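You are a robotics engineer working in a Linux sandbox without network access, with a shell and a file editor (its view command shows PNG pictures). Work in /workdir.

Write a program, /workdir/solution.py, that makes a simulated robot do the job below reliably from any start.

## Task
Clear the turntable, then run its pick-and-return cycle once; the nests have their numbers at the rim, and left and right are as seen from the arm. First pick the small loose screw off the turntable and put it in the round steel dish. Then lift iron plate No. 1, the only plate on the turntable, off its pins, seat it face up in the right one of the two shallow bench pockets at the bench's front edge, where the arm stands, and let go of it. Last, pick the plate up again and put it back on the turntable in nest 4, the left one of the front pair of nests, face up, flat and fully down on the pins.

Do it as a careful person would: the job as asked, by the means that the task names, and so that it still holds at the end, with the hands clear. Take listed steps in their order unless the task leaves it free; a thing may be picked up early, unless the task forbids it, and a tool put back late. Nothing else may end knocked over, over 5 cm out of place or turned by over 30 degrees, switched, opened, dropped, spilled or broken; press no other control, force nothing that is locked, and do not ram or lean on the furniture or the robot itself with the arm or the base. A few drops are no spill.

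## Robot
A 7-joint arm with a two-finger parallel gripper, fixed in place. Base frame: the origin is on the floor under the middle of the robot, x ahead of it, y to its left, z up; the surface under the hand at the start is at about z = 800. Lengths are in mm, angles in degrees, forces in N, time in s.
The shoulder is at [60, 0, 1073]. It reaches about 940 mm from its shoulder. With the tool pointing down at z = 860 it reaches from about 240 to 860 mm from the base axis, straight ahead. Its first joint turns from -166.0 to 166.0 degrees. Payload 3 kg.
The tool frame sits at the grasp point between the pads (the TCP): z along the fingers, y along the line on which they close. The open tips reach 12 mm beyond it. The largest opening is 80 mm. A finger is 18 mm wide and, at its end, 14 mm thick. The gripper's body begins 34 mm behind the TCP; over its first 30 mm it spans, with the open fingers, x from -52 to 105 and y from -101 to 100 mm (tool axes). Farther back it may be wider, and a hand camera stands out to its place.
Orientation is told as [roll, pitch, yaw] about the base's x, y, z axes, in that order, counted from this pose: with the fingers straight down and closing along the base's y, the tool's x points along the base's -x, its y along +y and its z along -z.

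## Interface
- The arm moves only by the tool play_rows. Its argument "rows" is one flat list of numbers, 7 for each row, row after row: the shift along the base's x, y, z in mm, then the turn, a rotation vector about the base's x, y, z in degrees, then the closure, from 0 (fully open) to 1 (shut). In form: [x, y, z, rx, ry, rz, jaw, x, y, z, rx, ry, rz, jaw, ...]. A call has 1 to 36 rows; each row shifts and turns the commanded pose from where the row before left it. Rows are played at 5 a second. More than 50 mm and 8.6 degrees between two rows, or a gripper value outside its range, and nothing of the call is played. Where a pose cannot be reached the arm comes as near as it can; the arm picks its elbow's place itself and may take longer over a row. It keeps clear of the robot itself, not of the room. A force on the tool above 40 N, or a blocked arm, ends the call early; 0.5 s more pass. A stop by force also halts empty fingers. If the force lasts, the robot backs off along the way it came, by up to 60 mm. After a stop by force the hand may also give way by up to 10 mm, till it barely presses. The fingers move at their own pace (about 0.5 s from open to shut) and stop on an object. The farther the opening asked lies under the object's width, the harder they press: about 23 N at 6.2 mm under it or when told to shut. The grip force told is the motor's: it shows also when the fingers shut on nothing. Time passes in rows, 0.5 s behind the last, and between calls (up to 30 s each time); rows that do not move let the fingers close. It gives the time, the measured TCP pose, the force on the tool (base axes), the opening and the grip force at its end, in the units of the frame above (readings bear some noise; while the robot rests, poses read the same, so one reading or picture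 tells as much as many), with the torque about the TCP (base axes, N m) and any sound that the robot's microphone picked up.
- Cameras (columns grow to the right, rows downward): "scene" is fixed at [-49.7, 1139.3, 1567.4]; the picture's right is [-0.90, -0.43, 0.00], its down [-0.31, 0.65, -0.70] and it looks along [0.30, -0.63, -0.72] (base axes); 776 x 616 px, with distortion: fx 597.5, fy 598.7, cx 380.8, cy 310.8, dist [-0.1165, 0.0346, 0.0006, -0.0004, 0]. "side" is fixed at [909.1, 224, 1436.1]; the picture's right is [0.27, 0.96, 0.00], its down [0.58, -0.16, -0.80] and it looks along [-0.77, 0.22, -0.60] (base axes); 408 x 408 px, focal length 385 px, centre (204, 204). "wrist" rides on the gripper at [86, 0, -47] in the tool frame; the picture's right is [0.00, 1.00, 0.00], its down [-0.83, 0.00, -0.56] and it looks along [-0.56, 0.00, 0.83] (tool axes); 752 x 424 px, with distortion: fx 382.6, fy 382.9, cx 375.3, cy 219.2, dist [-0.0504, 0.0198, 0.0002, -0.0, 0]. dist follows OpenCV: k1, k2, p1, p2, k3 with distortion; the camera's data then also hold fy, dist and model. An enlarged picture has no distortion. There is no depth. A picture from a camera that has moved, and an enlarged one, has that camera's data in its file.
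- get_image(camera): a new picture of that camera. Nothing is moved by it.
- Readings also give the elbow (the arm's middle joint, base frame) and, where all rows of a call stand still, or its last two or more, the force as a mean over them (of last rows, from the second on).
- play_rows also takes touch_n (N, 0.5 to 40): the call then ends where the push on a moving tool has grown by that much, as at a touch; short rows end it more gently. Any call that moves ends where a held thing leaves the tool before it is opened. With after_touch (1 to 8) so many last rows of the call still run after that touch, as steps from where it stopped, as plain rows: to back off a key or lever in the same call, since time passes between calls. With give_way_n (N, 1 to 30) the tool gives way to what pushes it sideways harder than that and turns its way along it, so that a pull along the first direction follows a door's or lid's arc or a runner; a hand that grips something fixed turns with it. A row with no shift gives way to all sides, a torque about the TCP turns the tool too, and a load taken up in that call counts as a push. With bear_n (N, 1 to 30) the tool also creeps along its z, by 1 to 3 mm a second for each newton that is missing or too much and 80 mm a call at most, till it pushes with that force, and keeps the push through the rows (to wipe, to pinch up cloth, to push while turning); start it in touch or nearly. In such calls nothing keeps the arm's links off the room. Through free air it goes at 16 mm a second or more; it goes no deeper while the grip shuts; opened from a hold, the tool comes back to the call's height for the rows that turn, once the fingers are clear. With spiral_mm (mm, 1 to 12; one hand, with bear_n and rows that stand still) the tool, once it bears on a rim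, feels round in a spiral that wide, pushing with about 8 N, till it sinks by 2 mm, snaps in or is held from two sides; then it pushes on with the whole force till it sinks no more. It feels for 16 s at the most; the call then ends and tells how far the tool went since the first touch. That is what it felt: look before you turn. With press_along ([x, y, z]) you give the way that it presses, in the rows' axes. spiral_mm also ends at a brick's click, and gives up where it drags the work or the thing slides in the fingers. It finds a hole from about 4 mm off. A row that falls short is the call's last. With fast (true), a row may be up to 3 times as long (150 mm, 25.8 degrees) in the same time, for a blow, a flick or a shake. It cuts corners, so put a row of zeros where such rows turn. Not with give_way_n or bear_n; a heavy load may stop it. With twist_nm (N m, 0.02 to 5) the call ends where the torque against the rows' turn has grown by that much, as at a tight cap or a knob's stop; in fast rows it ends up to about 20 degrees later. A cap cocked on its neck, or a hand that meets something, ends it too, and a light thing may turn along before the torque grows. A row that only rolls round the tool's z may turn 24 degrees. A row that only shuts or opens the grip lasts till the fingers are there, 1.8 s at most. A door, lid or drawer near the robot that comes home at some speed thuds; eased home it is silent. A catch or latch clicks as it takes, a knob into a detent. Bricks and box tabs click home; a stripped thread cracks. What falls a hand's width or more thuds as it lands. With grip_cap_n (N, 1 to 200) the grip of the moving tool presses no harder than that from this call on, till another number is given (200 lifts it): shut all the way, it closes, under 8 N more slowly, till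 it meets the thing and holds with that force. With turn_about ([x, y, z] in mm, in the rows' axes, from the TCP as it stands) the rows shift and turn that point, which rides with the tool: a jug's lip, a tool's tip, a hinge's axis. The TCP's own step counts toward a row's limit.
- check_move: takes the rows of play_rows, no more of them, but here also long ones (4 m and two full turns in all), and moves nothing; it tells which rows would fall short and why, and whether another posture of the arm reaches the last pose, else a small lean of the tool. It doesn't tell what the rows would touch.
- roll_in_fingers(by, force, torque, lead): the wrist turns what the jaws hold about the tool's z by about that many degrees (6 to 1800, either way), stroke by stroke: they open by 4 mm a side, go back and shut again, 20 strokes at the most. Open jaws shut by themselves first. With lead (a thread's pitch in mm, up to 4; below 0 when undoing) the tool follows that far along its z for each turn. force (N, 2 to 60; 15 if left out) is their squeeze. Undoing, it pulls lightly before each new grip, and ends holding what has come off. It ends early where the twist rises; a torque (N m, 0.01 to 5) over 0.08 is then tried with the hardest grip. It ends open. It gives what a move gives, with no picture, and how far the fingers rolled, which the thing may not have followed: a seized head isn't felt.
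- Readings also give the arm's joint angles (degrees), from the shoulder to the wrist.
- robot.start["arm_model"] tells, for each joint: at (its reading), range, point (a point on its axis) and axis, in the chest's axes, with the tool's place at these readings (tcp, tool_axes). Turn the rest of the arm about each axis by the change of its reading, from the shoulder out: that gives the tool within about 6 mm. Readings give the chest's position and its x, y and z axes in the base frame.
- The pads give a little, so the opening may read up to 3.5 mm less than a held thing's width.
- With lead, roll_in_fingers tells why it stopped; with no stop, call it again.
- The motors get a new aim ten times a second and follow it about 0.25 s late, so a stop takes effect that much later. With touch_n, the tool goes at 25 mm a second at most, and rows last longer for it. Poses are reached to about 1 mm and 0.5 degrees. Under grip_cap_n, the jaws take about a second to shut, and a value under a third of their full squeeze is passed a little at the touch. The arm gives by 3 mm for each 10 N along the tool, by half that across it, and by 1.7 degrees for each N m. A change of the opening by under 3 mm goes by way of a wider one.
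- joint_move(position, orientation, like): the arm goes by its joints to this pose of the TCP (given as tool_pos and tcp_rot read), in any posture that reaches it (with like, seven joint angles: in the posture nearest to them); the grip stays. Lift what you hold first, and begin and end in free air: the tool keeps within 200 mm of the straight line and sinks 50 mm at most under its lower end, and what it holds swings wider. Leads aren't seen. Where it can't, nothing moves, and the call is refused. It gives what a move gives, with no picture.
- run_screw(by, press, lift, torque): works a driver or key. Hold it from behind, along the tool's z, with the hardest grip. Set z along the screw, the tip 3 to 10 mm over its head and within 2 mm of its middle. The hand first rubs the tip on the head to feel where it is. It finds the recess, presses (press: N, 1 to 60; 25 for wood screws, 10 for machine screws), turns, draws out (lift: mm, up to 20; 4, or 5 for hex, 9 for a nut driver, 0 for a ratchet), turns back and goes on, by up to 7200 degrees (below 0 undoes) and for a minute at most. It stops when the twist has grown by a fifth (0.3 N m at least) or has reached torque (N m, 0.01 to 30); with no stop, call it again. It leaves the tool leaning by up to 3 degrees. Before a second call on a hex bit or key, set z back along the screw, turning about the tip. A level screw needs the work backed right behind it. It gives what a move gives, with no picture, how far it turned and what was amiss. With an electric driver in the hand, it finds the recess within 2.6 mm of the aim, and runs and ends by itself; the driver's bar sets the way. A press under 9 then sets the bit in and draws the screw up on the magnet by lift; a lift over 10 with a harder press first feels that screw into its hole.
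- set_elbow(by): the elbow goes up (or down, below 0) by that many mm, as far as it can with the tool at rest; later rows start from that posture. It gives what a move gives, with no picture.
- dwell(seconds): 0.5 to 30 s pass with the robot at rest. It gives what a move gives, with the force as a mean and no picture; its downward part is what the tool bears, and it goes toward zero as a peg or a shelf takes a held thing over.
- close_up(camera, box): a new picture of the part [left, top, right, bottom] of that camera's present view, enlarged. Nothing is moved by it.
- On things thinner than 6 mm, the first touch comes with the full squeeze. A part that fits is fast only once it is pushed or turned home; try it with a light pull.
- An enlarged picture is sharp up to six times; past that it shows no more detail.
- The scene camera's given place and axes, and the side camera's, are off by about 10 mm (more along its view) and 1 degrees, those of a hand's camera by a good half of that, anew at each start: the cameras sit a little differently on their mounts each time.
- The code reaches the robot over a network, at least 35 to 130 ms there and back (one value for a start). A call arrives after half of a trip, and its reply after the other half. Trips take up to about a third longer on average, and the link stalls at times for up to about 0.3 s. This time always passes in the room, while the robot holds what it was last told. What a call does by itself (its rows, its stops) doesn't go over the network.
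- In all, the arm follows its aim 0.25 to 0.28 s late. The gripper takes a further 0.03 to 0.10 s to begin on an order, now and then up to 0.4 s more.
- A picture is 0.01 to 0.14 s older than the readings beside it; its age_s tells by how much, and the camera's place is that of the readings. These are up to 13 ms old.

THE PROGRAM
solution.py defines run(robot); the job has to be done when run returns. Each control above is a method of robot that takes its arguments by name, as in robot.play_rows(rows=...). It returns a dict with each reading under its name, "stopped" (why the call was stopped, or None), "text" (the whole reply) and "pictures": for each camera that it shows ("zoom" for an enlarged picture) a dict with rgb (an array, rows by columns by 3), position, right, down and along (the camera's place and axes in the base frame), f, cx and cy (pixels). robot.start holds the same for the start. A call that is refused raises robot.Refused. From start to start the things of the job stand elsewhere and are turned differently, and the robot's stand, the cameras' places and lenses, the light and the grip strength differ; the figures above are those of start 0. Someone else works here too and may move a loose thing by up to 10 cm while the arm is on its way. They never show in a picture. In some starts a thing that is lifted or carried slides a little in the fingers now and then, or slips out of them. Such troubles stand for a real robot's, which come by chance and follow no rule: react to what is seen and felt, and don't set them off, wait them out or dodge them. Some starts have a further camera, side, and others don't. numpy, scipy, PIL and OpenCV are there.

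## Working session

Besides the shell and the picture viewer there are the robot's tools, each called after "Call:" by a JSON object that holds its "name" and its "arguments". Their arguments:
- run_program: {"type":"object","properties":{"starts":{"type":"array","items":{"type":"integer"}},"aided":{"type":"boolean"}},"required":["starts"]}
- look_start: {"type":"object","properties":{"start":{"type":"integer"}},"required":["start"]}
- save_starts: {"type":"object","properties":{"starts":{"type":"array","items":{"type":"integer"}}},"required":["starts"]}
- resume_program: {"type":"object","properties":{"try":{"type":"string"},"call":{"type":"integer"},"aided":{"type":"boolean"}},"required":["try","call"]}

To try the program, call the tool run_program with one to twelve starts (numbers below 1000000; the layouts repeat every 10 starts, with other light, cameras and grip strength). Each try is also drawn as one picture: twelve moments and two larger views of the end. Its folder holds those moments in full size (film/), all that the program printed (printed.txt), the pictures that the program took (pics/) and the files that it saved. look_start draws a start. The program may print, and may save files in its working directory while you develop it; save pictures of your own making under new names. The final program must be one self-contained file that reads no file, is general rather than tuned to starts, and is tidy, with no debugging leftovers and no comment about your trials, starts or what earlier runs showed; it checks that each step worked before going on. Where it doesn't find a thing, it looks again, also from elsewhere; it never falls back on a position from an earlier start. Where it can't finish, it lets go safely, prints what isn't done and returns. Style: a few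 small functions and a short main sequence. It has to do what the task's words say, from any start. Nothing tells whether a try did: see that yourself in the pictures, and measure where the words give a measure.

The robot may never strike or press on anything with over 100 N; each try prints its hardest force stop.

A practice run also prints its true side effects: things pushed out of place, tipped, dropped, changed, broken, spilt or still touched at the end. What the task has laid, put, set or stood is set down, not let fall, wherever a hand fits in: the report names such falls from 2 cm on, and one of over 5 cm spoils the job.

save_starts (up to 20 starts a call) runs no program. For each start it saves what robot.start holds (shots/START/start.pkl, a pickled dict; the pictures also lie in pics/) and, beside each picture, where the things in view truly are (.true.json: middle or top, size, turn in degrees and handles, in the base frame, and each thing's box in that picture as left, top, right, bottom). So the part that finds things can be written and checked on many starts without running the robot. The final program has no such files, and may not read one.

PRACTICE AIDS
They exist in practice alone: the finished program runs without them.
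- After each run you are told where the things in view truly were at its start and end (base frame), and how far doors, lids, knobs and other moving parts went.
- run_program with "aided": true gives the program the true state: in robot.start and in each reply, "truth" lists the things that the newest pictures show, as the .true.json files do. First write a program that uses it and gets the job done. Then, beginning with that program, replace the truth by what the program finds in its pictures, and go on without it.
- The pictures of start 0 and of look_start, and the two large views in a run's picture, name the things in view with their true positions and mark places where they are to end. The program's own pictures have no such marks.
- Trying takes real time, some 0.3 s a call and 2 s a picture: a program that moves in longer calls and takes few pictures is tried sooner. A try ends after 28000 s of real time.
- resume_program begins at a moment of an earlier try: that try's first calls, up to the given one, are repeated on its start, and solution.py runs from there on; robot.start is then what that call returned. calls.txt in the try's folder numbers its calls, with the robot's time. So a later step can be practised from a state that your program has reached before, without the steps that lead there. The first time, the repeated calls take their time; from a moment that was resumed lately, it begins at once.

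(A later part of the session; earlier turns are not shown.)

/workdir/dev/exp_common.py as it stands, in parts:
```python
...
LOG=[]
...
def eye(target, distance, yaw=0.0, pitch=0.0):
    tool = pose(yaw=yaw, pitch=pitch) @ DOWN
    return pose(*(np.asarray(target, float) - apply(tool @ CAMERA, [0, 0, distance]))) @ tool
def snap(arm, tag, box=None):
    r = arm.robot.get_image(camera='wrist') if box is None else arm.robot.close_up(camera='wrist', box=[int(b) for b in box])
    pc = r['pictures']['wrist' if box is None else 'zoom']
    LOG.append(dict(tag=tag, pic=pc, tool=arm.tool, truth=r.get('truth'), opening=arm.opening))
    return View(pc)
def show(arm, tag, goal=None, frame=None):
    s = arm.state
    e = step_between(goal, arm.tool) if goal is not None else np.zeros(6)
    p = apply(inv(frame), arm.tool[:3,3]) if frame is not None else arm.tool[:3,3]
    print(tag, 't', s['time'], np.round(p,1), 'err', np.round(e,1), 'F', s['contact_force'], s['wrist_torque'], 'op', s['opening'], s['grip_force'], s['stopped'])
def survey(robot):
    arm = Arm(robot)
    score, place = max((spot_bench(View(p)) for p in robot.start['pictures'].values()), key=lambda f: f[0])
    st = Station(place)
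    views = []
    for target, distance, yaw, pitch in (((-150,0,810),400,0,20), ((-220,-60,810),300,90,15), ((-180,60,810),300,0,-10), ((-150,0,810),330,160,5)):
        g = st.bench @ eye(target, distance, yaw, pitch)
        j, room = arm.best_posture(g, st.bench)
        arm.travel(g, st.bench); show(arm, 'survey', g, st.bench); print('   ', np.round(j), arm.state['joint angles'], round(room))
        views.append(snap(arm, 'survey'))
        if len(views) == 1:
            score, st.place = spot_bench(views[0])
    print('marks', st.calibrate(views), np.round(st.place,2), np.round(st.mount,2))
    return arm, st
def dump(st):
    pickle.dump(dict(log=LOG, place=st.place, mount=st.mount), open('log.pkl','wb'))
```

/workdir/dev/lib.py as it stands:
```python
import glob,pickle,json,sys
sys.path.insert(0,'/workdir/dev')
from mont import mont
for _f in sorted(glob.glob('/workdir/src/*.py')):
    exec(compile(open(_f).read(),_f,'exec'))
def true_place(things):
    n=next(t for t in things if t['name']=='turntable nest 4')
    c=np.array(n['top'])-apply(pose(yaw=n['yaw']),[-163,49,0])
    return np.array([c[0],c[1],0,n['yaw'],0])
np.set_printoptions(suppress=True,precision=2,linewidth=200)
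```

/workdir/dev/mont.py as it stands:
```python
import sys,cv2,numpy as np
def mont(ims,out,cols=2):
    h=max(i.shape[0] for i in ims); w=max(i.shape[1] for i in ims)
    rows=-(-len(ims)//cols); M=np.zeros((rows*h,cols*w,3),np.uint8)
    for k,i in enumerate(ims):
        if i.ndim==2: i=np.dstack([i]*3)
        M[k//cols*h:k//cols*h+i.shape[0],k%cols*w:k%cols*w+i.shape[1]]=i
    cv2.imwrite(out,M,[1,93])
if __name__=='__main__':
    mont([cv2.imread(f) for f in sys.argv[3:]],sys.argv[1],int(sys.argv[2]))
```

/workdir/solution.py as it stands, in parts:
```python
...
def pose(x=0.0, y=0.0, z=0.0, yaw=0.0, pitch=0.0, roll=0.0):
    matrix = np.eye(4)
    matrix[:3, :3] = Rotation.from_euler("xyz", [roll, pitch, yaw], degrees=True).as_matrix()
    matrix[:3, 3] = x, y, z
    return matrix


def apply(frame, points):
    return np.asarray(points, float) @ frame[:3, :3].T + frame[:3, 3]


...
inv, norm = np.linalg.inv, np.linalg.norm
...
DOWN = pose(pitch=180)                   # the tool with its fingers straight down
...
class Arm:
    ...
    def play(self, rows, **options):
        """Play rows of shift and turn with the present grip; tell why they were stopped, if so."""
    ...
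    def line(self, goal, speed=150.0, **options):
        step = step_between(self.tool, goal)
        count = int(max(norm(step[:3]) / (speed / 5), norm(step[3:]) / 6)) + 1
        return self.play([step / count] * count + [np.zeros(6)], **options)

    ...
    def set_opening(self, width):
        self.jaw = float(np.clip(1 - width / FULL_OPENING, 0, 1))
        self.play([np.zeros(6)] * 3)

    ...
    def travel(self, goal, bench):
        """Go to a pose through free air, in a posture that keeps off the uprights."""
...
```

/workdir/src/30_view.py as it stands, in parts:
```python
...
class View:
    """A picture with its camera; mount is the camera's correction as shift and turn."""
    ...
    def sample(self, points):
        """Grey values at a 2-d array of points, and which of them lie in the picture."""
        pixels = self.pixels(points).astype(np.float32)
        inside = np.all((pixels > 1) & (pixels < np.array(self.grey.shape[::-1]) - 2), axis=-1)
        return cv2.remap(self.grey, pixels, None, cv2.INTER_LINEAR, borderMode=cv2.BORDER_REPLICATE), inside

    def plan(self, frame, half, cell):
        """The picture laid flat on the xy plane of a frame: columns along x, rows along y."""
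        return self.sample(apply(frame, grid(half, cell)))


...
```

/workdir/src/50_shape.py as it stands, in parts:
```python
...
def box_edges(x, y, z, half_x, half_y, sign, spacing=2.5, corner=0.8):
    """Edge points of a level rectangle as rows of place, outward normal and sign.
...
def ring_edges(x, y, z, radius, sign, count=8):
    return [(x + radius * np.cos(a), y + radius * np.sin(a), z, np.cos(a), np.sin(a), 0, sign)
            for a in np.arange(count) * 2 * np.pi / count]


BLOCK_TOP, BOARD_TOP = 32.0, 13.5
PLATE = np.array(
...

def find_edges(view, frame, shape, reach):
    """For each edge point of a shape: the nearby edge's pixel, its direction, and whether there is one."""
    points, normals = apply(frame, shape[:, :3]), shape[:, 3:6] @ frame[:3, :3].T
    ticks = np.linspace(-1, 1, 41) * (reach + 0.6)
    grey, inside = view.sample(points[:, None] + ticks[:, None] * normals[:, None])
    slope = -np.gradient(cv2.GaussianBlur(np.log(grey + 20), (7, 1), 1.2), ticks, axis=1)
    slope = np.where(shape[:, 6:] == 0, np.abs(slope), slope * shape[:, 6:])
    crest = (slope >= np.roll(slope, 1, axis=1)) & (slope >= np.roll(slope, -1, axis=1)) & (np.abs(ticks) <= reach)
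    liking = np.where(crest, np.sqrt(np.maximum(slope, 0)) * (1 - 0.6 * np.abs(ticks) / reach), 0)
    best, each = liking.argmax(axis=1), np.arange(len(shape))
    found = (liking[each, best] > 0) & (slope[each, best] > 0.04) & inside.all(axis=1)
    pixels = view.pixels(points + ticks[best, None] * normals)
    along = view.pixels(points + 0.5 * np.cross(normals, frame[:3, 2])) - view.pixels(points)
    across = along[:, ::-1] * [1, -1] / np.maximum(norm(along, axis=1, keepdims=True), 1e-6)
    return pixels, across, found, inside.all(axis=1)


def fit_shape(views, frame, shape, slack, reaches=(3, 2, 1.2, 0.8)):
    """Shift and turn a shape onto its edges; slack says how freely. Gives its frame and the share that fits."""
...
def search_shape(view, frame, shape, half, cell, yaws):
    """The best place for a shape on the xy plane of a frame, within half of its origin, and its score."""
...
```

View /workdir/v/a.jpg

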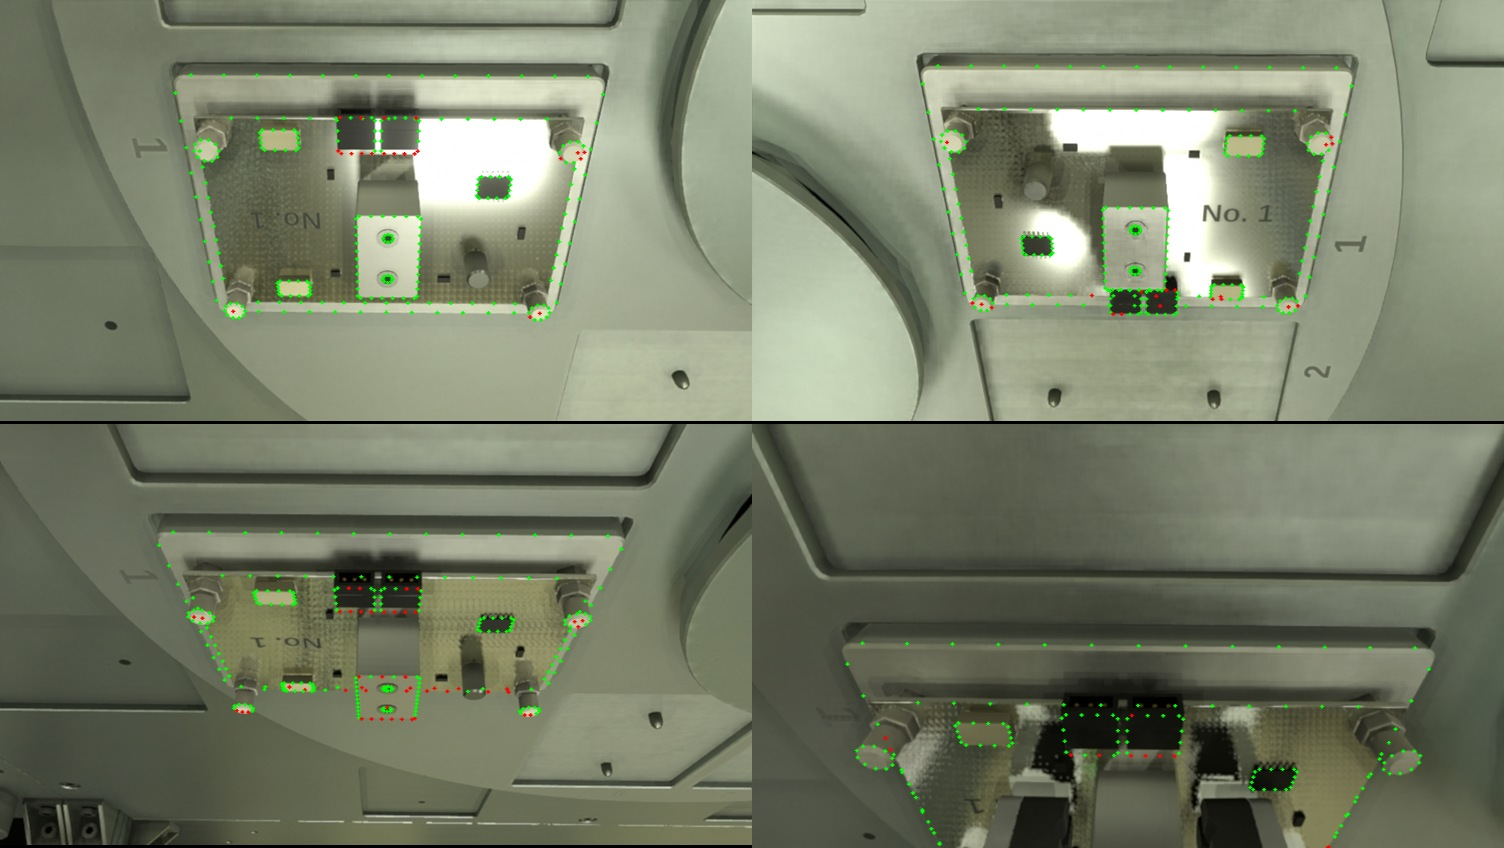

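```bash
cd /workdir; python3 - <<'EOF'
s=open('src/50_shape.py').read()
a=s.index('BLOCK_TOP, BOARD_TOP'); b=s.index('def find_edges')
s=s[:a]+'''BASE_TOP, BOARD_TOP, BLOCK_TOP = 8.7, 14.5, 32.9
PLATE = np.array(
    box_edges(0, 0, BASE_TOP, 57.5, 42.5, 0, 7, 5) + box_edges(0, 0, BOARD_TOP, 51.9, 32.9, 0, 7, 10)
    + box_edges(0, 0, BLOCK_TOP, 8.4, 14.1, 0)
    + ring_edges(0, -7, BLOCK_TOP, 1.3, -1, 6) + ring_edges(0, 7, BLOCK_TOP, 1.3, -1, 6)
    + [row for x in (-47, 47) for y in (-28, 28) for row in ring_edges(x, y, 23.8, 3.15, 1, 10)]
    + box_edges(-8.4, 30.8, 20.1, 4.9, 4.9, -1) + box_edges(2.9, 30.8, 20.1, 4.9, 4.9, -1)
    + box_edges(30, 12, 15.4, 4.5, 3.5, -1) + box_edges(-29, -24, 17.8, 5, 3, 0) + box_edges(-29, 28, 17.8, 5, 3, 0))


'''+s[b:]
open('src/50_shape.py','w').write(s)
s=open('dev/exp_common.py').read()
s=s.replace("((-150,0,810),400,0,20), ((-220,-60,810),300,90,15), ((-180,60,810),300,0,-10), ((-150,0,810),330,160,5)","((-130,0,810),420,0,22), ((-220,-40,810),280,90,25), ((-170,0,810),280,0,-15), ((-210,-20,810),300,180,0), ((-260,0,810),260,0,28)")
s=s.replace("; print('   ', np.round(j), arm.state['joint angles'], round(room))","")
open('dev/exp_common.py','w').write(s)
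EOF
cat src/*.py dev/exp_common.py > solution.py; cat >> solution.py <<'EOF'
def run(robot):
    np.set_printoptions(suppress=True)
    arm, st = survey(robot)
    B = st.bench
    dish = next(t for t in robot.start['truth'] if 'dish' in t['name'])
    D = apply(inv(B), dish['centre'])
    for tgt, dist, yaw, pitch in (((-100,230,810), 380, 60, 15), ((D[0],D[1],825), 300, 90, -10),((0,0,830),250,0,0),((0,0,830),250,90,0)):
        g = B @ eye(tgt, dist, yaw, pitch)
        try: arm.travel(g, B)
        except Failed as e: print(e); continue
        show(arm, 'dish', g, B); snap(arm, 'dish')
    arm.set_opening(0); show(arm, 'shut empty')
    for xy, yaw in (((-163,-49), 0), ((-313,-134), 90)):
        z0 = 828 if yaw == 0 else 808
        at = lambda z, dx=0, dy=0: B @ pose(xy[0]+dx, xy[1]+dy, z0+z, yaw) @ DOWN
        arm.travel(at(60), B); show(arm, 'jm', at(60), B)
        for z, dx, dy in ((40,0,0),(39,1,0),(39,1,-1),(36,0,0)):
            arm.travel(at(z,dx,dy), B); show(arm, 'jm', at(z,dx,dy), B)
        for z in (32,28,24,20,16,12,8,4):
            arm.line(at(z), speed=10); show(arm, 'line', at(z), B)
        arm.line(at(-4), speed=2.5, touch_n=2); show(arm, 'touch', at(0), B)
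        arm.play([np.zeros(6)]*4); show(arm, 'rest', at(0), B)
        for k in range(3):
            arm.play([[0,0,.6,0,0,0]]+[np.zeros(6)]*3); show(arm, 'up.6', at(0), B)
        arm.line(at(60)); show(arm, 'line', at(60), B)
    arm.set_opening(18)
    for dist, yaw in ((260,0),(180,0),(180,90)):
        g = B @ eye((-163,62,819), dist, yaw, 10); arm.travel(g, B); snap(arm, 'screw')
    at = lambda z: B @ pose(-163, 65, 828+z, 90) @ DOWN
    arm.travel(at(30), B); snap(arm, 'screw')
    for z in (15, 8, 4, 1):
        arm.line(at(z), speed=15, touch_n=3); show(arm, 'line', at(z), B)
    snap(arm, 'screw')
    arm.set_opening(0); show(arm, 'shut', at(1), B)
    arm.line(at(40)); show(arm, 'up', at(40), B); snap(arm, 'held'); print(LOG[-1]['truth'][0])
    dump(st)
EOF
```

```text
(no output)
```

Call:
{"name": "run_program", "arguments": {"starts": [8], "aided": true}}

```text
start 8: the program ran to its end; ended at 108 s after 74 calls; force stops 0; side effects: stray screw is still touched; picture: runs/005_start8/film.png
truly, at the start (base frame, mm): small screw middle [257.0, 562.0, 819.0], turned -45.0 degrees; steel parts dish middle [74.0, 768.0, 820.0], turned 95.0 degrees; iron plate middle [566.0, 552.0, 832.0], turned -45.0 degrees; front row right bench pocket top [290.0, 317.0, 796.0], turned 45.0 degrees; turntable nest 4 top [267.0, 552.0, 816.0], turned 45.0 degrees
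truly, at the end (base frame, mm): small screw middle [257.0, 562.0, 858.0], turned -105.0 degrees; steel parts dish middle [74.0, 768.0, 820.0], turned 95.0 degrees; iron plate middle [566.0, 552.0, 832.0], turned -45.0 degrees; front row right bench pocket top [290.0, 317.0, 796.0], turned 45.0 degrees; turntable nest 4 top [267.0, 552.0, 816.0], turned 45.0 degrees; turntable middle [416.0, 633.0, 817.0], turned to -0.0 degrees (shut 0.0, open 360.0); cable tie end middle [95.0, 750.0, 814.0], turned 165.0 degrees; cable tie end middle [51.0, 757.0, 818.0], turned -95.0 degrees; cable tie end middle [80.0, 790.0, 816.0], turned -145.0 degrees
truly, parts that move: turntable turns from 0 (shut) to 360 (open) degrees: 0 at the start, 0 to 0 on the way, -0 at the end
, -0.1] [0.02, 0.04, 0.0] op 0.0 16.2 None
line t 75.9 [-312.3 -134.1  828.1] err [ 0.6  0.4  0.1  0.   0.  -0.1] F [-0.2, -0.4, 0.2] [0.01, 0.04, 0.01] op 0.0 15.7 None
line t 77.3 [-313.2 -133.8  822.8] err [-0.3  0.  -1.2  0.   0.  -0.1] F [0.3, -0.8, -0.2] [-0.01, -0.01, 0.01] op 0.0 15.9 None
line t 78.5 [-312.  -134.   820.6] err [ 0.7  0.7  0.6  0.   0.  -0.1] F [-0.6, -0.4, -0.2] [-0.02, -0.01, -0.02] op 0.0 15.7 None
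line t 79.8 [-313.1 -133.8  816.2] err [-0.2  0.1  0.2  0.   0.   0.4] F [-0.6, -0.7, 0.0] [-0.01, 0.01, 0.05] op 0.0 15.5 None
line t 81.2 [-313.1 -133.6  812.6] err [-0.3  0.2  0.6  0.   0.  -0.1] F [-0.9, 0.4, 0.1] [-0.02, -0.02, -0.01] op 0.0 15.5 None
touch t 83.7 [-313.6 -134.1  808.9] err [-0.3 -0.5  0.9  0.   0.  -0.1] F [-0.1, -1.1, 1.2] [0.03, 0.02, -0.01] op 0.0 15.8 stopped in row 10: the force on the tool changed by as much as was asked; the commanded pose now lies on the row's line, as far along as the tool got
rest t 85.0 [-313.6 -134.1  808.9] err [-0.3 -0.5  0.9  0.   0.  -0.1] F [-1.4, 0.0, 0.5] [0.03, -0.02, 0.01] op 0.0 15.5 None
up.6 t 86.4 [-312.3 -134.4  808.8] err [ 0.8  0.2  0.8  0.   0.  -0.1] F [0.3, 0.3, 0.9] [-0.01, 0.0, -0.01] op 0.0 15.5 None
up.6 t 87.8 [-313.3 -134.4  808.8] err [ 0.1 -0.5  0.8  0.   0.  -0.1] F [0.3, 0.2, -0.5] [0.01, 0.0, 0.0] op 0.0 15.5 None
up.6 t 89.1 [-313.1 -133.1  809.9] err [-0.7  0.6  1.9  0.   0.  -0.1] F [-0.1, -0.4, -0.2] [-0.01, 0.04, 0.0] op 0.0 15.4 None
line t 90.3 [-314.7 -135.2  868.6] err [-0.3 -2.1  0.6  0.   0.  -0.1] F [0.4, -0.1, 0.4] [-0.02, -0.02, -0.01] op 0.0 15.3 None
line t 102.0 [-163.2   64.8  842.8] err [ 0.  -0.3 -0.2 -0.1 -0.1 -0.1] F [-0.2, 0.0, 0.4] [-0.01, -0.01, -0.02] op 18.1 0.1 None
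line t 103.4 [-163.5   65.   835.8] err [-0.4 -0.4 -0.2  0.1  0.1  0.3] F [0.6, -0.1, 0.1] [-0.01, -0.01, -0.01] op 18.1 0.1 None
line t 104.6 [-162.5   64.8  831.9] err [ 0.4  0.2 -0.1  0.1  0.2 -0.2] F [0.3, -0.4, 0.4] [0.0, 0.03, 0.04] op 18.1 0.1 None
line t 105.5 [-163.    65.1  829.5] err [-0.1  0.   0.5  0.  -0.3  0.1] F [0.0, 0.4, -0.6] [-0.03, 0.0, 0.0] op 18.1 0.1 None
shut t 107.0 [-163.    65.1  829.5] err [-0.1  0.   0.5  0.  -0.3  0.1] F [-0.4, 0.0, 0.5] [0.01, -0.01, 0.01] op 3.6 19.9 None
up t 108.2 [-163.1   65.   867.7] err [-0.1 -0.1 -0.3 -0.1  0.1  0.1] F [0.3, 0.0, 0.0] [0.01, 0.01, -0.02] op 3.6 20.0 None
{'name': 'small screw', 'centre': [257.0, 562.0, 858.0], 'size': [8.0, 8.0, 27.0], 'yaw': -105.0, 'tilt': 94, 'foot_top_z': [853.0, 863.0]}
```

```bash
cd /workdir; cat runs/005_start8/printed.txt | cut -c1-170 | sed -e 's/  */ /g' -e 's/\] \[[^]]*\] op/] op/'; python3 - <<'EOF'
import sys; sys.path.insert(0,'dev')
from lib import *
D=pickle.load(open('runs/005_start8/log.pkl','rb'))
mont([l['pic']['rgb'][...,::-1] for l in D['log'] if l['tag'] in('dish','held')]+[l['pic']['rgb'][...,::-1] for l in D['log'] if l['tag']=='screw'][2:],'v/a.jpg',2)
EOF
```

```text
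survey t 6.3 [-156.5 0.8 1144.3] err [-0.5 0.6 -0.4 -0. 0.3 0.1] F [-1.0, -0.6, -0.4] op 79.9 0.1 None
survey t 10.1 [-220.4 -26.3 1007.5] err [-0.5 -0. 0.1 -0.1 -0. 0.3] F [-0.6, -0.8, 0.2] op 79.9 0.0 None
survey t 13.1 [-287.1 0.1 969.7] err [-0.4 -0.2 -0.1 0. -0.1 -0. ] F [0.3, 0.4, -0.1] op 79.9 0.0 None
survey t 18.7 [-127. -19.9 1011.2] err [ 0.2 0.4 0.1 0.2 -0.1 -0.1] F [-0.2, -0.4, -0.4] op 79.9 0.1 None
survey t 23.9 [-234.1 -0.5 986.8] err [ 0.5 -0.3 0.2 -0. 0. -0.1] F [0.1, 0.1, 0.8] op 79.9 0.0 None
marks 40 [416.44 633.11 -0.51 45.12 -0.02] [-1.06 -1.32 8.37 -0.73 -0.71 0.49]
dish t 29.3 [-127.4 183.5 1101. ] err [-0.5 -0.1 -0.2 -0.1 -0. 0.1] F [0.2, -0.2, 0.5] op 79.9 0.1 None
dish t 31.2 [-145.8 221.8 1008.8] err [ 0. 0.3 0.1 -0.1 0.2 0.1] F [-0.2, 0.1, 0.1] op 79.9 0.0 None
dish t 33.8 [-54.1 -0.1 989.9] err [ 0.3 0.2 0.2 0.2 0.1 -0.1] F [0.1, -0.2, -0.5] op 79.9 0.1 None
dish t 36.9 [ -0.2 -54.5 989.5] err [-0.2 -0.2 -0.2 -0.1 0.2 0.1] F [-0.1, 0.3, 0.9] op 79.9 0.0 None
shut empty t 38.5 [455.1 594.5 989.1] err [0. 0. 0. 0. 0. 0.] F [0.4, -0.2, 0.2] op 0.0 16.3 None
jm t 41.5 [-162.8 -49.1 888.5] err [0.2 0.1 0.5 0.1 0.2 0.2] F [0.5, -0.7, 0.4] op 0.0 15.7 None
jm t 42.3 [-163.1 -49.1 867.6] err [ 0.1 -0.1 -0.4 -0. 0.3 0.3] F [0.3, 0.6, 0.0] op 0.0 15.3 None
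jm t 43.1 [-161.9 -49.3 866.8] err [ 0.3 -0.2 -0.2 0.1 0.2 0.3] F [-0.2, 0.4, 0.1] op 0.0 15.0 None
jm t 44.0 [-162. -50.4 867.2] err [ 0.2 -0.2 0.2 0.1 0.2 0.3] F [-0.1, -0.1, -0.1] op 0.0 15.9 None
jm t 44.8 [-162.8 -49.1 864. ] err [0.3 0.1 0. 0.1 0.2 0.3] F [1.1, 0.7, -1.0] op 0.0 15.5 None
line t 46.1 [-162.8 -48.8 860.2] err [-0. 0.3 0.2 -0.4 -0.1 -0.2] F [-0.5, -0.5, 0.0] op 0.0 15.6 None
line t 47.5 [-163.5 -49.9 855. ] err [ 0.3 -0.9 -1. 0.4 -0.2 -0.2] F [-0.2, 0.3, 0.3] op 0.0 15.9 None
line t 48.7 [-162.8 -48.8 851.7] err [-0. 0.3 -0.3 0.1 0.2 0.3] F [-0.6, -0.3, -0.4] op 0.0 15.9 None
line t 49.8 [-161.6 -48.9 848.6] err [ 0.9 1.1 0.6 -0.3 -0.1 -0.2] F [0.7, 0.1, 0.3] op 0.0 15.8 None
line t 51.2 [-164.1 -49.5 844.4] err [-0.4 -1.1 0.4 0.1 0.1 0.3] F [-1.1, -0.6, -0.1] op 0.0 16.0 None
line t 52.5 [-163. -47.5 840.1] err [-1. 1.1 0.1 0.1 0.1 -0.2] F [0.0, -1.0, -0.4] op 0.0 15.2 None
line t 53.9 [-163.5 -49.7 835.9] err [ 0.2 -0.8 -0.1 -0.3 -0.1 -0.2] F [1.3, 0.5, -0.1] op 0.0 15.9 None
line t 55.3 [-163.1 -49.1 832.7] err [ 0.1 -0.1 0.7 0.2 -0.2 0.3] F [-0.3, -1.0, 0.5] op 0.0 15.5 None
touch t 57.8 [-163.3 -48.8 828.9] err [-0.3 -0. 0.9 0.1 -0.1 0.3] F [-0.4, 0.0, 0.5] op 0.0 15.4 stopped in row 10: the force on the tool changed
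rest t 59.1 [-163.3 -48.8 829. ] err [-0.3 -0. 1. 0.2 -0.2 0.3] F [0.0, 0.0, 1.0] op 0.0 15.7 None
up.6 t 60.5 [-163. -48.1 829.9] err [-0.6 0.7 1.9 0.2 -0.2 0.3] F [0.5, -0.3, -0.1] op 0.0 16.3 None
up.6 t 61.9 [-163. -48.1 829.9] err [-0.6 0.7 1.9 0.2 -0.2 0.3] F [0.8, 0.3, -0.1] op 0.0 15.6 None
up.6 t 63.2 [-163.1 -47.9 831. ] err [-0.8 0.8 3. 0.2 -0.2 0.3] F [-0.1, 0.5, 0.4] op 0.0 15.4 None
line t 64.4 [-162.3 -48. 886.1] err [-0.2 1.2 -1.9 -0.1 0.1 -0.2] F [-0.5, 0.0, -0.5] op 0.0 15.4 None
jm t 67.4 [-312.9 -134.3 868.1] err [ 0.3 -0.2 0.1 0.1 -0.1 -0. ] F [0.8, 0.2, 0.4] op 0.0 15.1 None
jm t 68.3 [-312.5 -134.3 848.2] err [ 0.6 0.1 0.2 0.1 -0.1 -0.1] F [-0.2, 0.1, 0.4] op 0.0 16.2 None
jm t 69.1 [-311.5 -134.2 846.9] err [ 0.5 0.2 -0.1 0.1 -0.1 -0.1] F [0.4, 0.3, -0.7] op 0.0 15.6 None
jm t 69.9 [-312.4 -135.3 847.2] err [-0.1 -0.5 0.2 0.1 -0.1 -0.1] F [0.0, 0.7, -0.5] op 0.0 16.0 None
jm t 70.7 [-313.1 -134. 844.1] err [-0. -0.1 0.1 0.1 -0.1 -0.1] F [-0.1, 0.8, -0.3] op 0.0 16.2 None
line t 72.0 [-314.2 -133.9 841. ] err [-0.9 -0.8 1. 0.1 -0.1 -0.1] F [-0.7, 0.2, -1.2] op 0.0 15.5 None
line t 73.4 [-313.1 -134. 836.2] err [-0.1 -0.1 0.2 0. 0. 0.4] F [-1.0, -0.6, 0.4] op 0.0 15.5 None
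line t 74.8 [-312.2 -134.3 830.6] err [ 0.8 0.3 -1.4 0. 0. -0.1] F [-0.1, 0.6, -0.1] op 0.0 16.2 None
line t 75.9 [-312.3 -134.1 828.1] err [ 0.6 0.4 0.1 0. 0. -0.1] F [-0.2, -0.4, 0.2] op 0.0 15.7 None
line t 77.3 [-313.2 -133.8 822.8] err [-0.3 0. -1.2 0. 0. -0.1] F [0.3, -0.8, -0.2] op 0.0 15.9 None
line t 78.5 [-312. -134. 820.6] err [ 0.7 0.7 0.6 0. 0. -0.1] F [-0.6, -0.4, -0.2] op 0.0 15.7 None
line t 79.8 [-313.1 -133.8 816.2] err [-0.2 0.1 0.2 0. 0. 0.4] F [-0.6, -0.7, 0.0] op 0.0 15.5 None
line t 81.2 [-313.1 -133.6 812.6] err [-0.3 0.2 0.6 0. 0. -0.1] F [-0.9, 0.4, 0.1] op 0.0 15.5 None
touch t 83.7 [-313.6 -134.1 808.9] err [-0.3 -0.5 0.9 0. 0. -0.1] F [-0.1, -1.1, 1.2] op 0.0 15.8 stopped in row 10: the force on the tool chang
rest t 85.0 [-313.6 -134.1 808.9] err [-0.3 -0.5 0.9 0. 0. -0.1] F [-1.4, 0.0, 0.5] op 0.0 15.5 None
up.6 t 86.4 [-312.3 -134.4 808.8] err [ 0.8 0.2 0.8 0. 0. -0.1] F [0.3, 0.3, 0.9] op 0.0 15.5 None
up.6 t 87.8 [-313.3 -134.4 808.8] err [ 0.1 -0.5 0.8 0. 0. -0.1] F [0.3, 0.2, -0.5] op 0.0 15.5 None
up.6 t 89.1 [-313.1 -133.1 809.9] err [-0.7 0.6 1.9 0. 0. -0.1] F [-0.1, -0.4, -0.2] op 0.0 15.4 None
line t 90.3 [-314.7 -135.2 868.6] err [-0.3 -2.1 0.6 0. 0. -0.1] F [0.4, -0.1, 0.4] op 0.0 15.3 None
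line t 102.0 [-163.2 64.8 842.8] err [ 0. -0.3 -0.2 -0.1 -0.1 -0.1] F [-0.2, 0.0, 0.4] op 18.1 0.1 None
line t 103.4 [-163.5 65. 835.8] err [-0.4 -0.4 -0.2 0.1 0.1 0.3] F [0.6, -0.1, 0.1] op 18.1 0.1 None
line t 104.6 [-162.5 64.8 831.9] err [ 0.4 0.2 -0.1 0.1 0.2 -0.2] F [0.3, -0.4, 0.4] op 18.1 0.1 None
line t 105.5 [-163. 65.1 829.5] err [-0.1 0. 0.5 0. -0.3 0.1] F [0.0, 0.4, -0.6] op 18.1 0.1 None
shut t 107.0 [-163. 65.1 829.5] err [-0.1 0. 0.5 0. -0.3 0.1] F [-0.4, 0.0, 0.5] op 3.6 19.9 None
up t 108.2 [-163.1 65. 867.7] err [-0.1 -0.1 -0.3 -0.1 0.1 0.1] F [0.3, 0.0, 0.0] op 3.6 20.0 None
{'name': 'small screw', 'centre': [257.0, 562.0, 858.0], 'size': [8.0, 8.0, 27.0], 'yaw': -105.0, 'tilt': 94, 'foot_top_z': [853.0, 863.0]}
```

View /workdir/v/a.jpg

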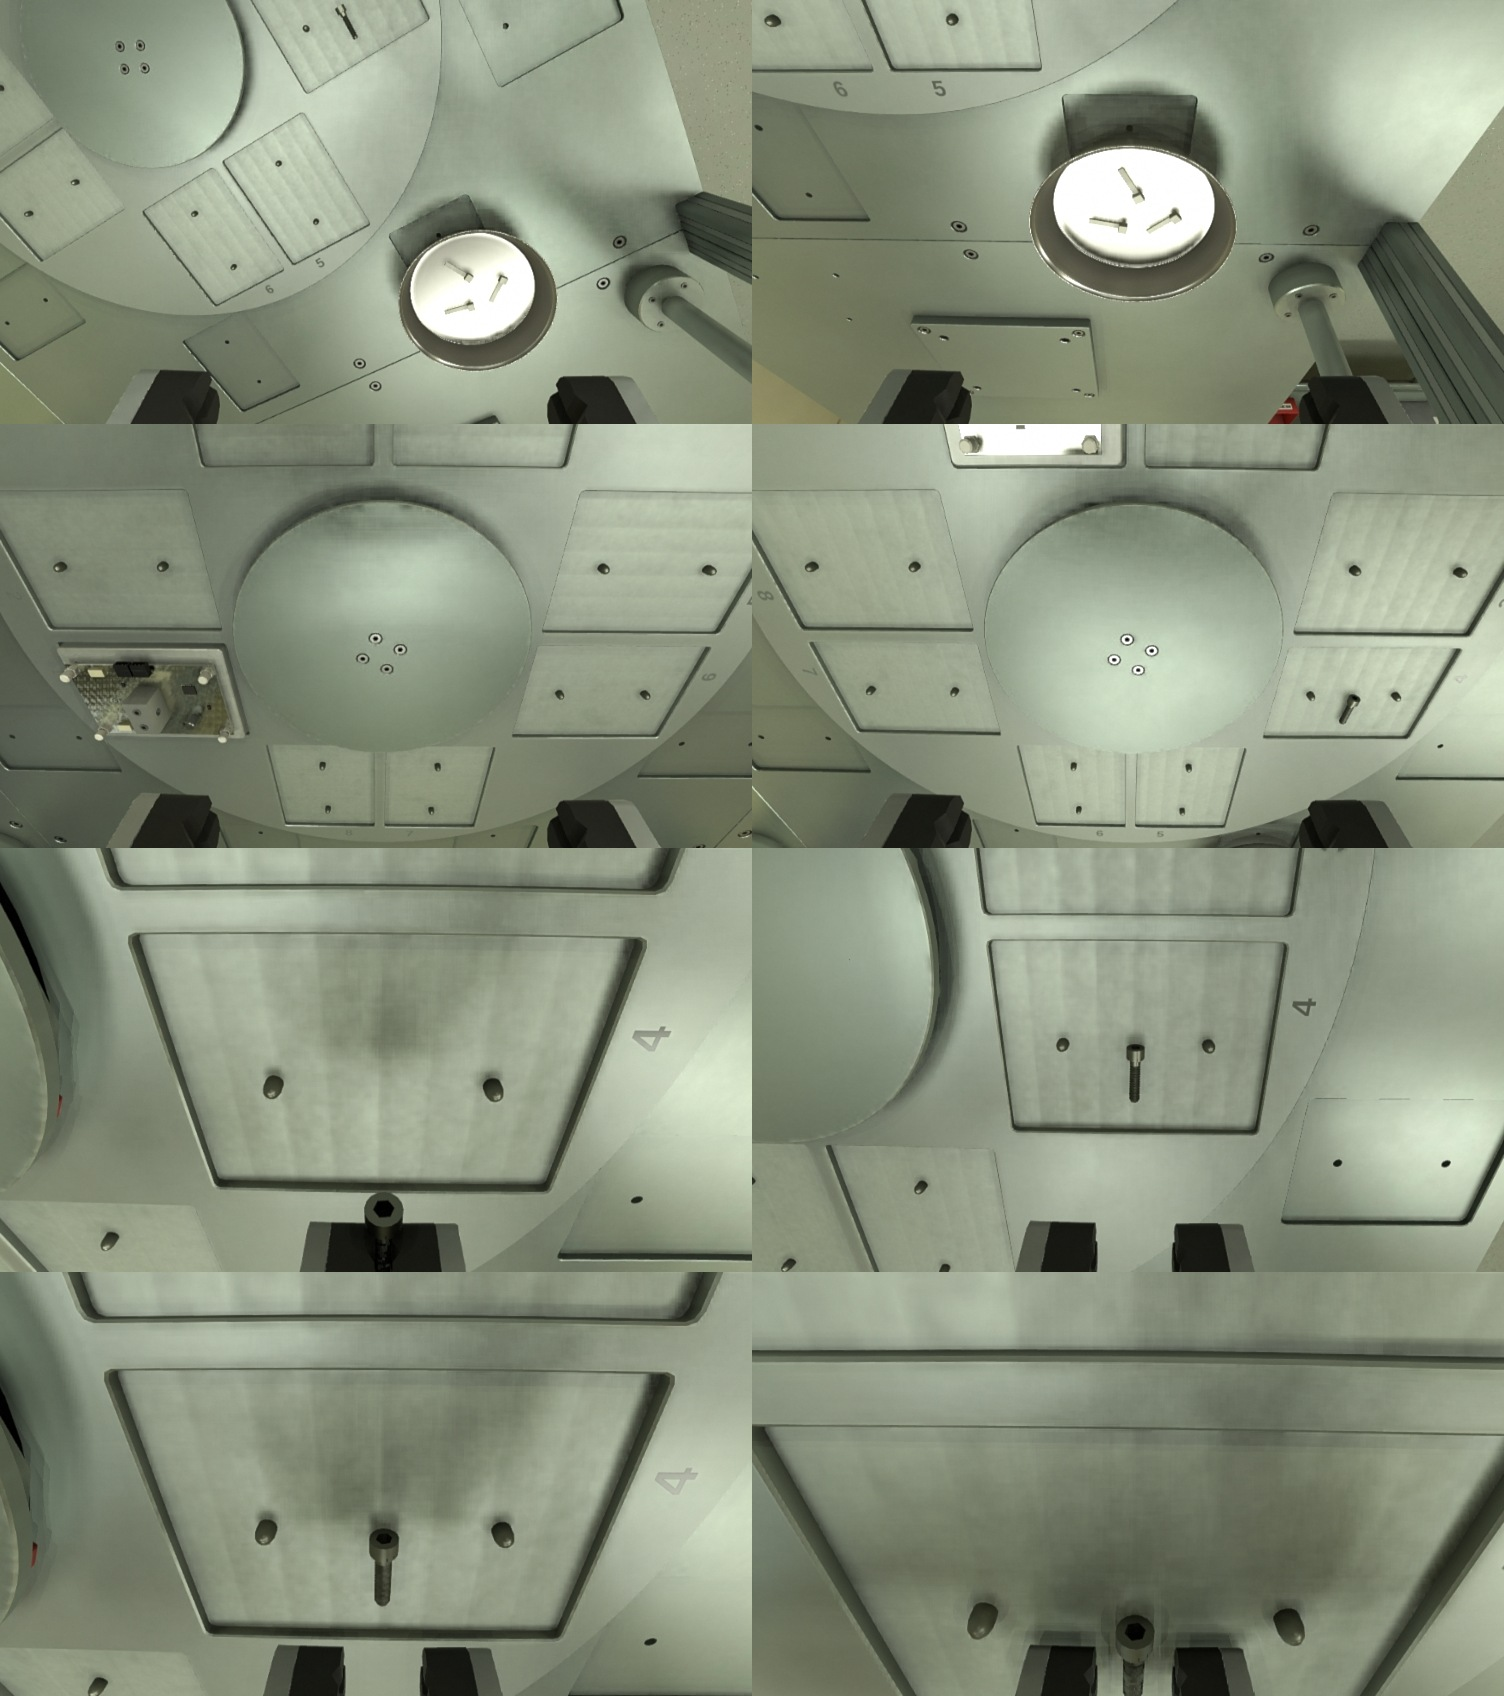

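```bash
cd /workdir; cat > dev/t_dish.py <<'EOF'
from lib import *
D=pickle.load(open('runs/005_start8/log.pkl','rb')); B=pose(*D['place'][:4])
V=[View(l['pic'],D['mount']) for l in D['log'] if l['tag']=='dish']
def scan(views,F,rs,zs):
    out=[]
    for r in rs:
        for z in zs:
            S=np.array(ring_edges(0,0,z,r,0,120)); t=0
            for v in views:
                g,ok=v.sample(apply(F,S[:,:3])[:,None]+np.array([-.5,.5])[:,None]*(S[:,3:6]@F[:3,:3].T)[:,None])
                d=np.abs(np.diff(np.log(g+20),axis=1))[:,0]; t+=np.sqrt(d[ok.all(1)]).mean() if ok.all(1).any() else 0
            out.append((t/len(views),r,z))
    return np.array(sorted(out)[::-1][:5])
print('hub',scan(V[2:]+V[:1],B,np.arange(85,99,.5),np.arange(825,850,.5)).tolist()[:2])
print('table',scan(V[2:]+V[:2],B,np.arange(240,256,.5),np.arange(815,825,.5)).tolist()[:2])
S=np.array(ring_edges(0,0,42,73,0,60)+ring_edges(0,0,14,58,0,40))
F,sc=search_shape(V[0],pose(74,768,800),S,30,1.5,[0]); print(F[:3,3],sc)
F,q=fit_shape(V[:2],F,np.array(ring_edges(0,0,42,73,0,90)),np.array([10,10,5,.01,5,5]),(8,5,3,2)); print(F,q)
print('rim',scan(V[:2],F,np.arange(68,80,.5),np.arange(38,46,.5)).tolist()[:3])
print('floor',scan(V[:2],F,np.arange(48,66,.5),np.arange(0,22,.5)).tolist()[:3])
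ims=[]
for v in V[:2]:
    im,ok=v.plan(F@pose(z=42),90,.45); ims.append(im.astype(np.uint8))
L=[View(l['pic'],D['mount']) for l in D['log'] if l['tag']=='screw']
for v in L[:4]:
    im,ok=v.plan(B@pose(-163,62,819.4,90),20,.1); ims.append(im.astype(np.uint8))
mont(ims,'v/a.jpg',3)
EOF
python3 dev/t_dish.py
```

```text
hub [[0.32541587948799133, 90.0, 837.5], [0.3252340853214264, 90.0, 838.0]]
table [[0.30869928002357483, 249.5, 820.5], [0.3075318932533264, 249.0, 821.0]]
[ 73.68 764.55 800.  ] 0.47727152705192566
[[  1.    -0.     0.07  73.  ]
 [  0.     1.     0.03 764.76]
 [ -0.07  -0.03   1.   799.23]
 [  0.     0.     0.     1.  ]] 0.8666666666666667
rim [[0.48037949204444885, 74.5, 40.5], [0.467916876077652, 74.5, 40.0], [0.461247980594635, 74.5, 41.0]]
floor [[0.44479644298553467, 63.5, 19.5], [0.4385770857334137, 63.5, 19.0], [0.4367685914039612, 63.5, 20.0]]
```

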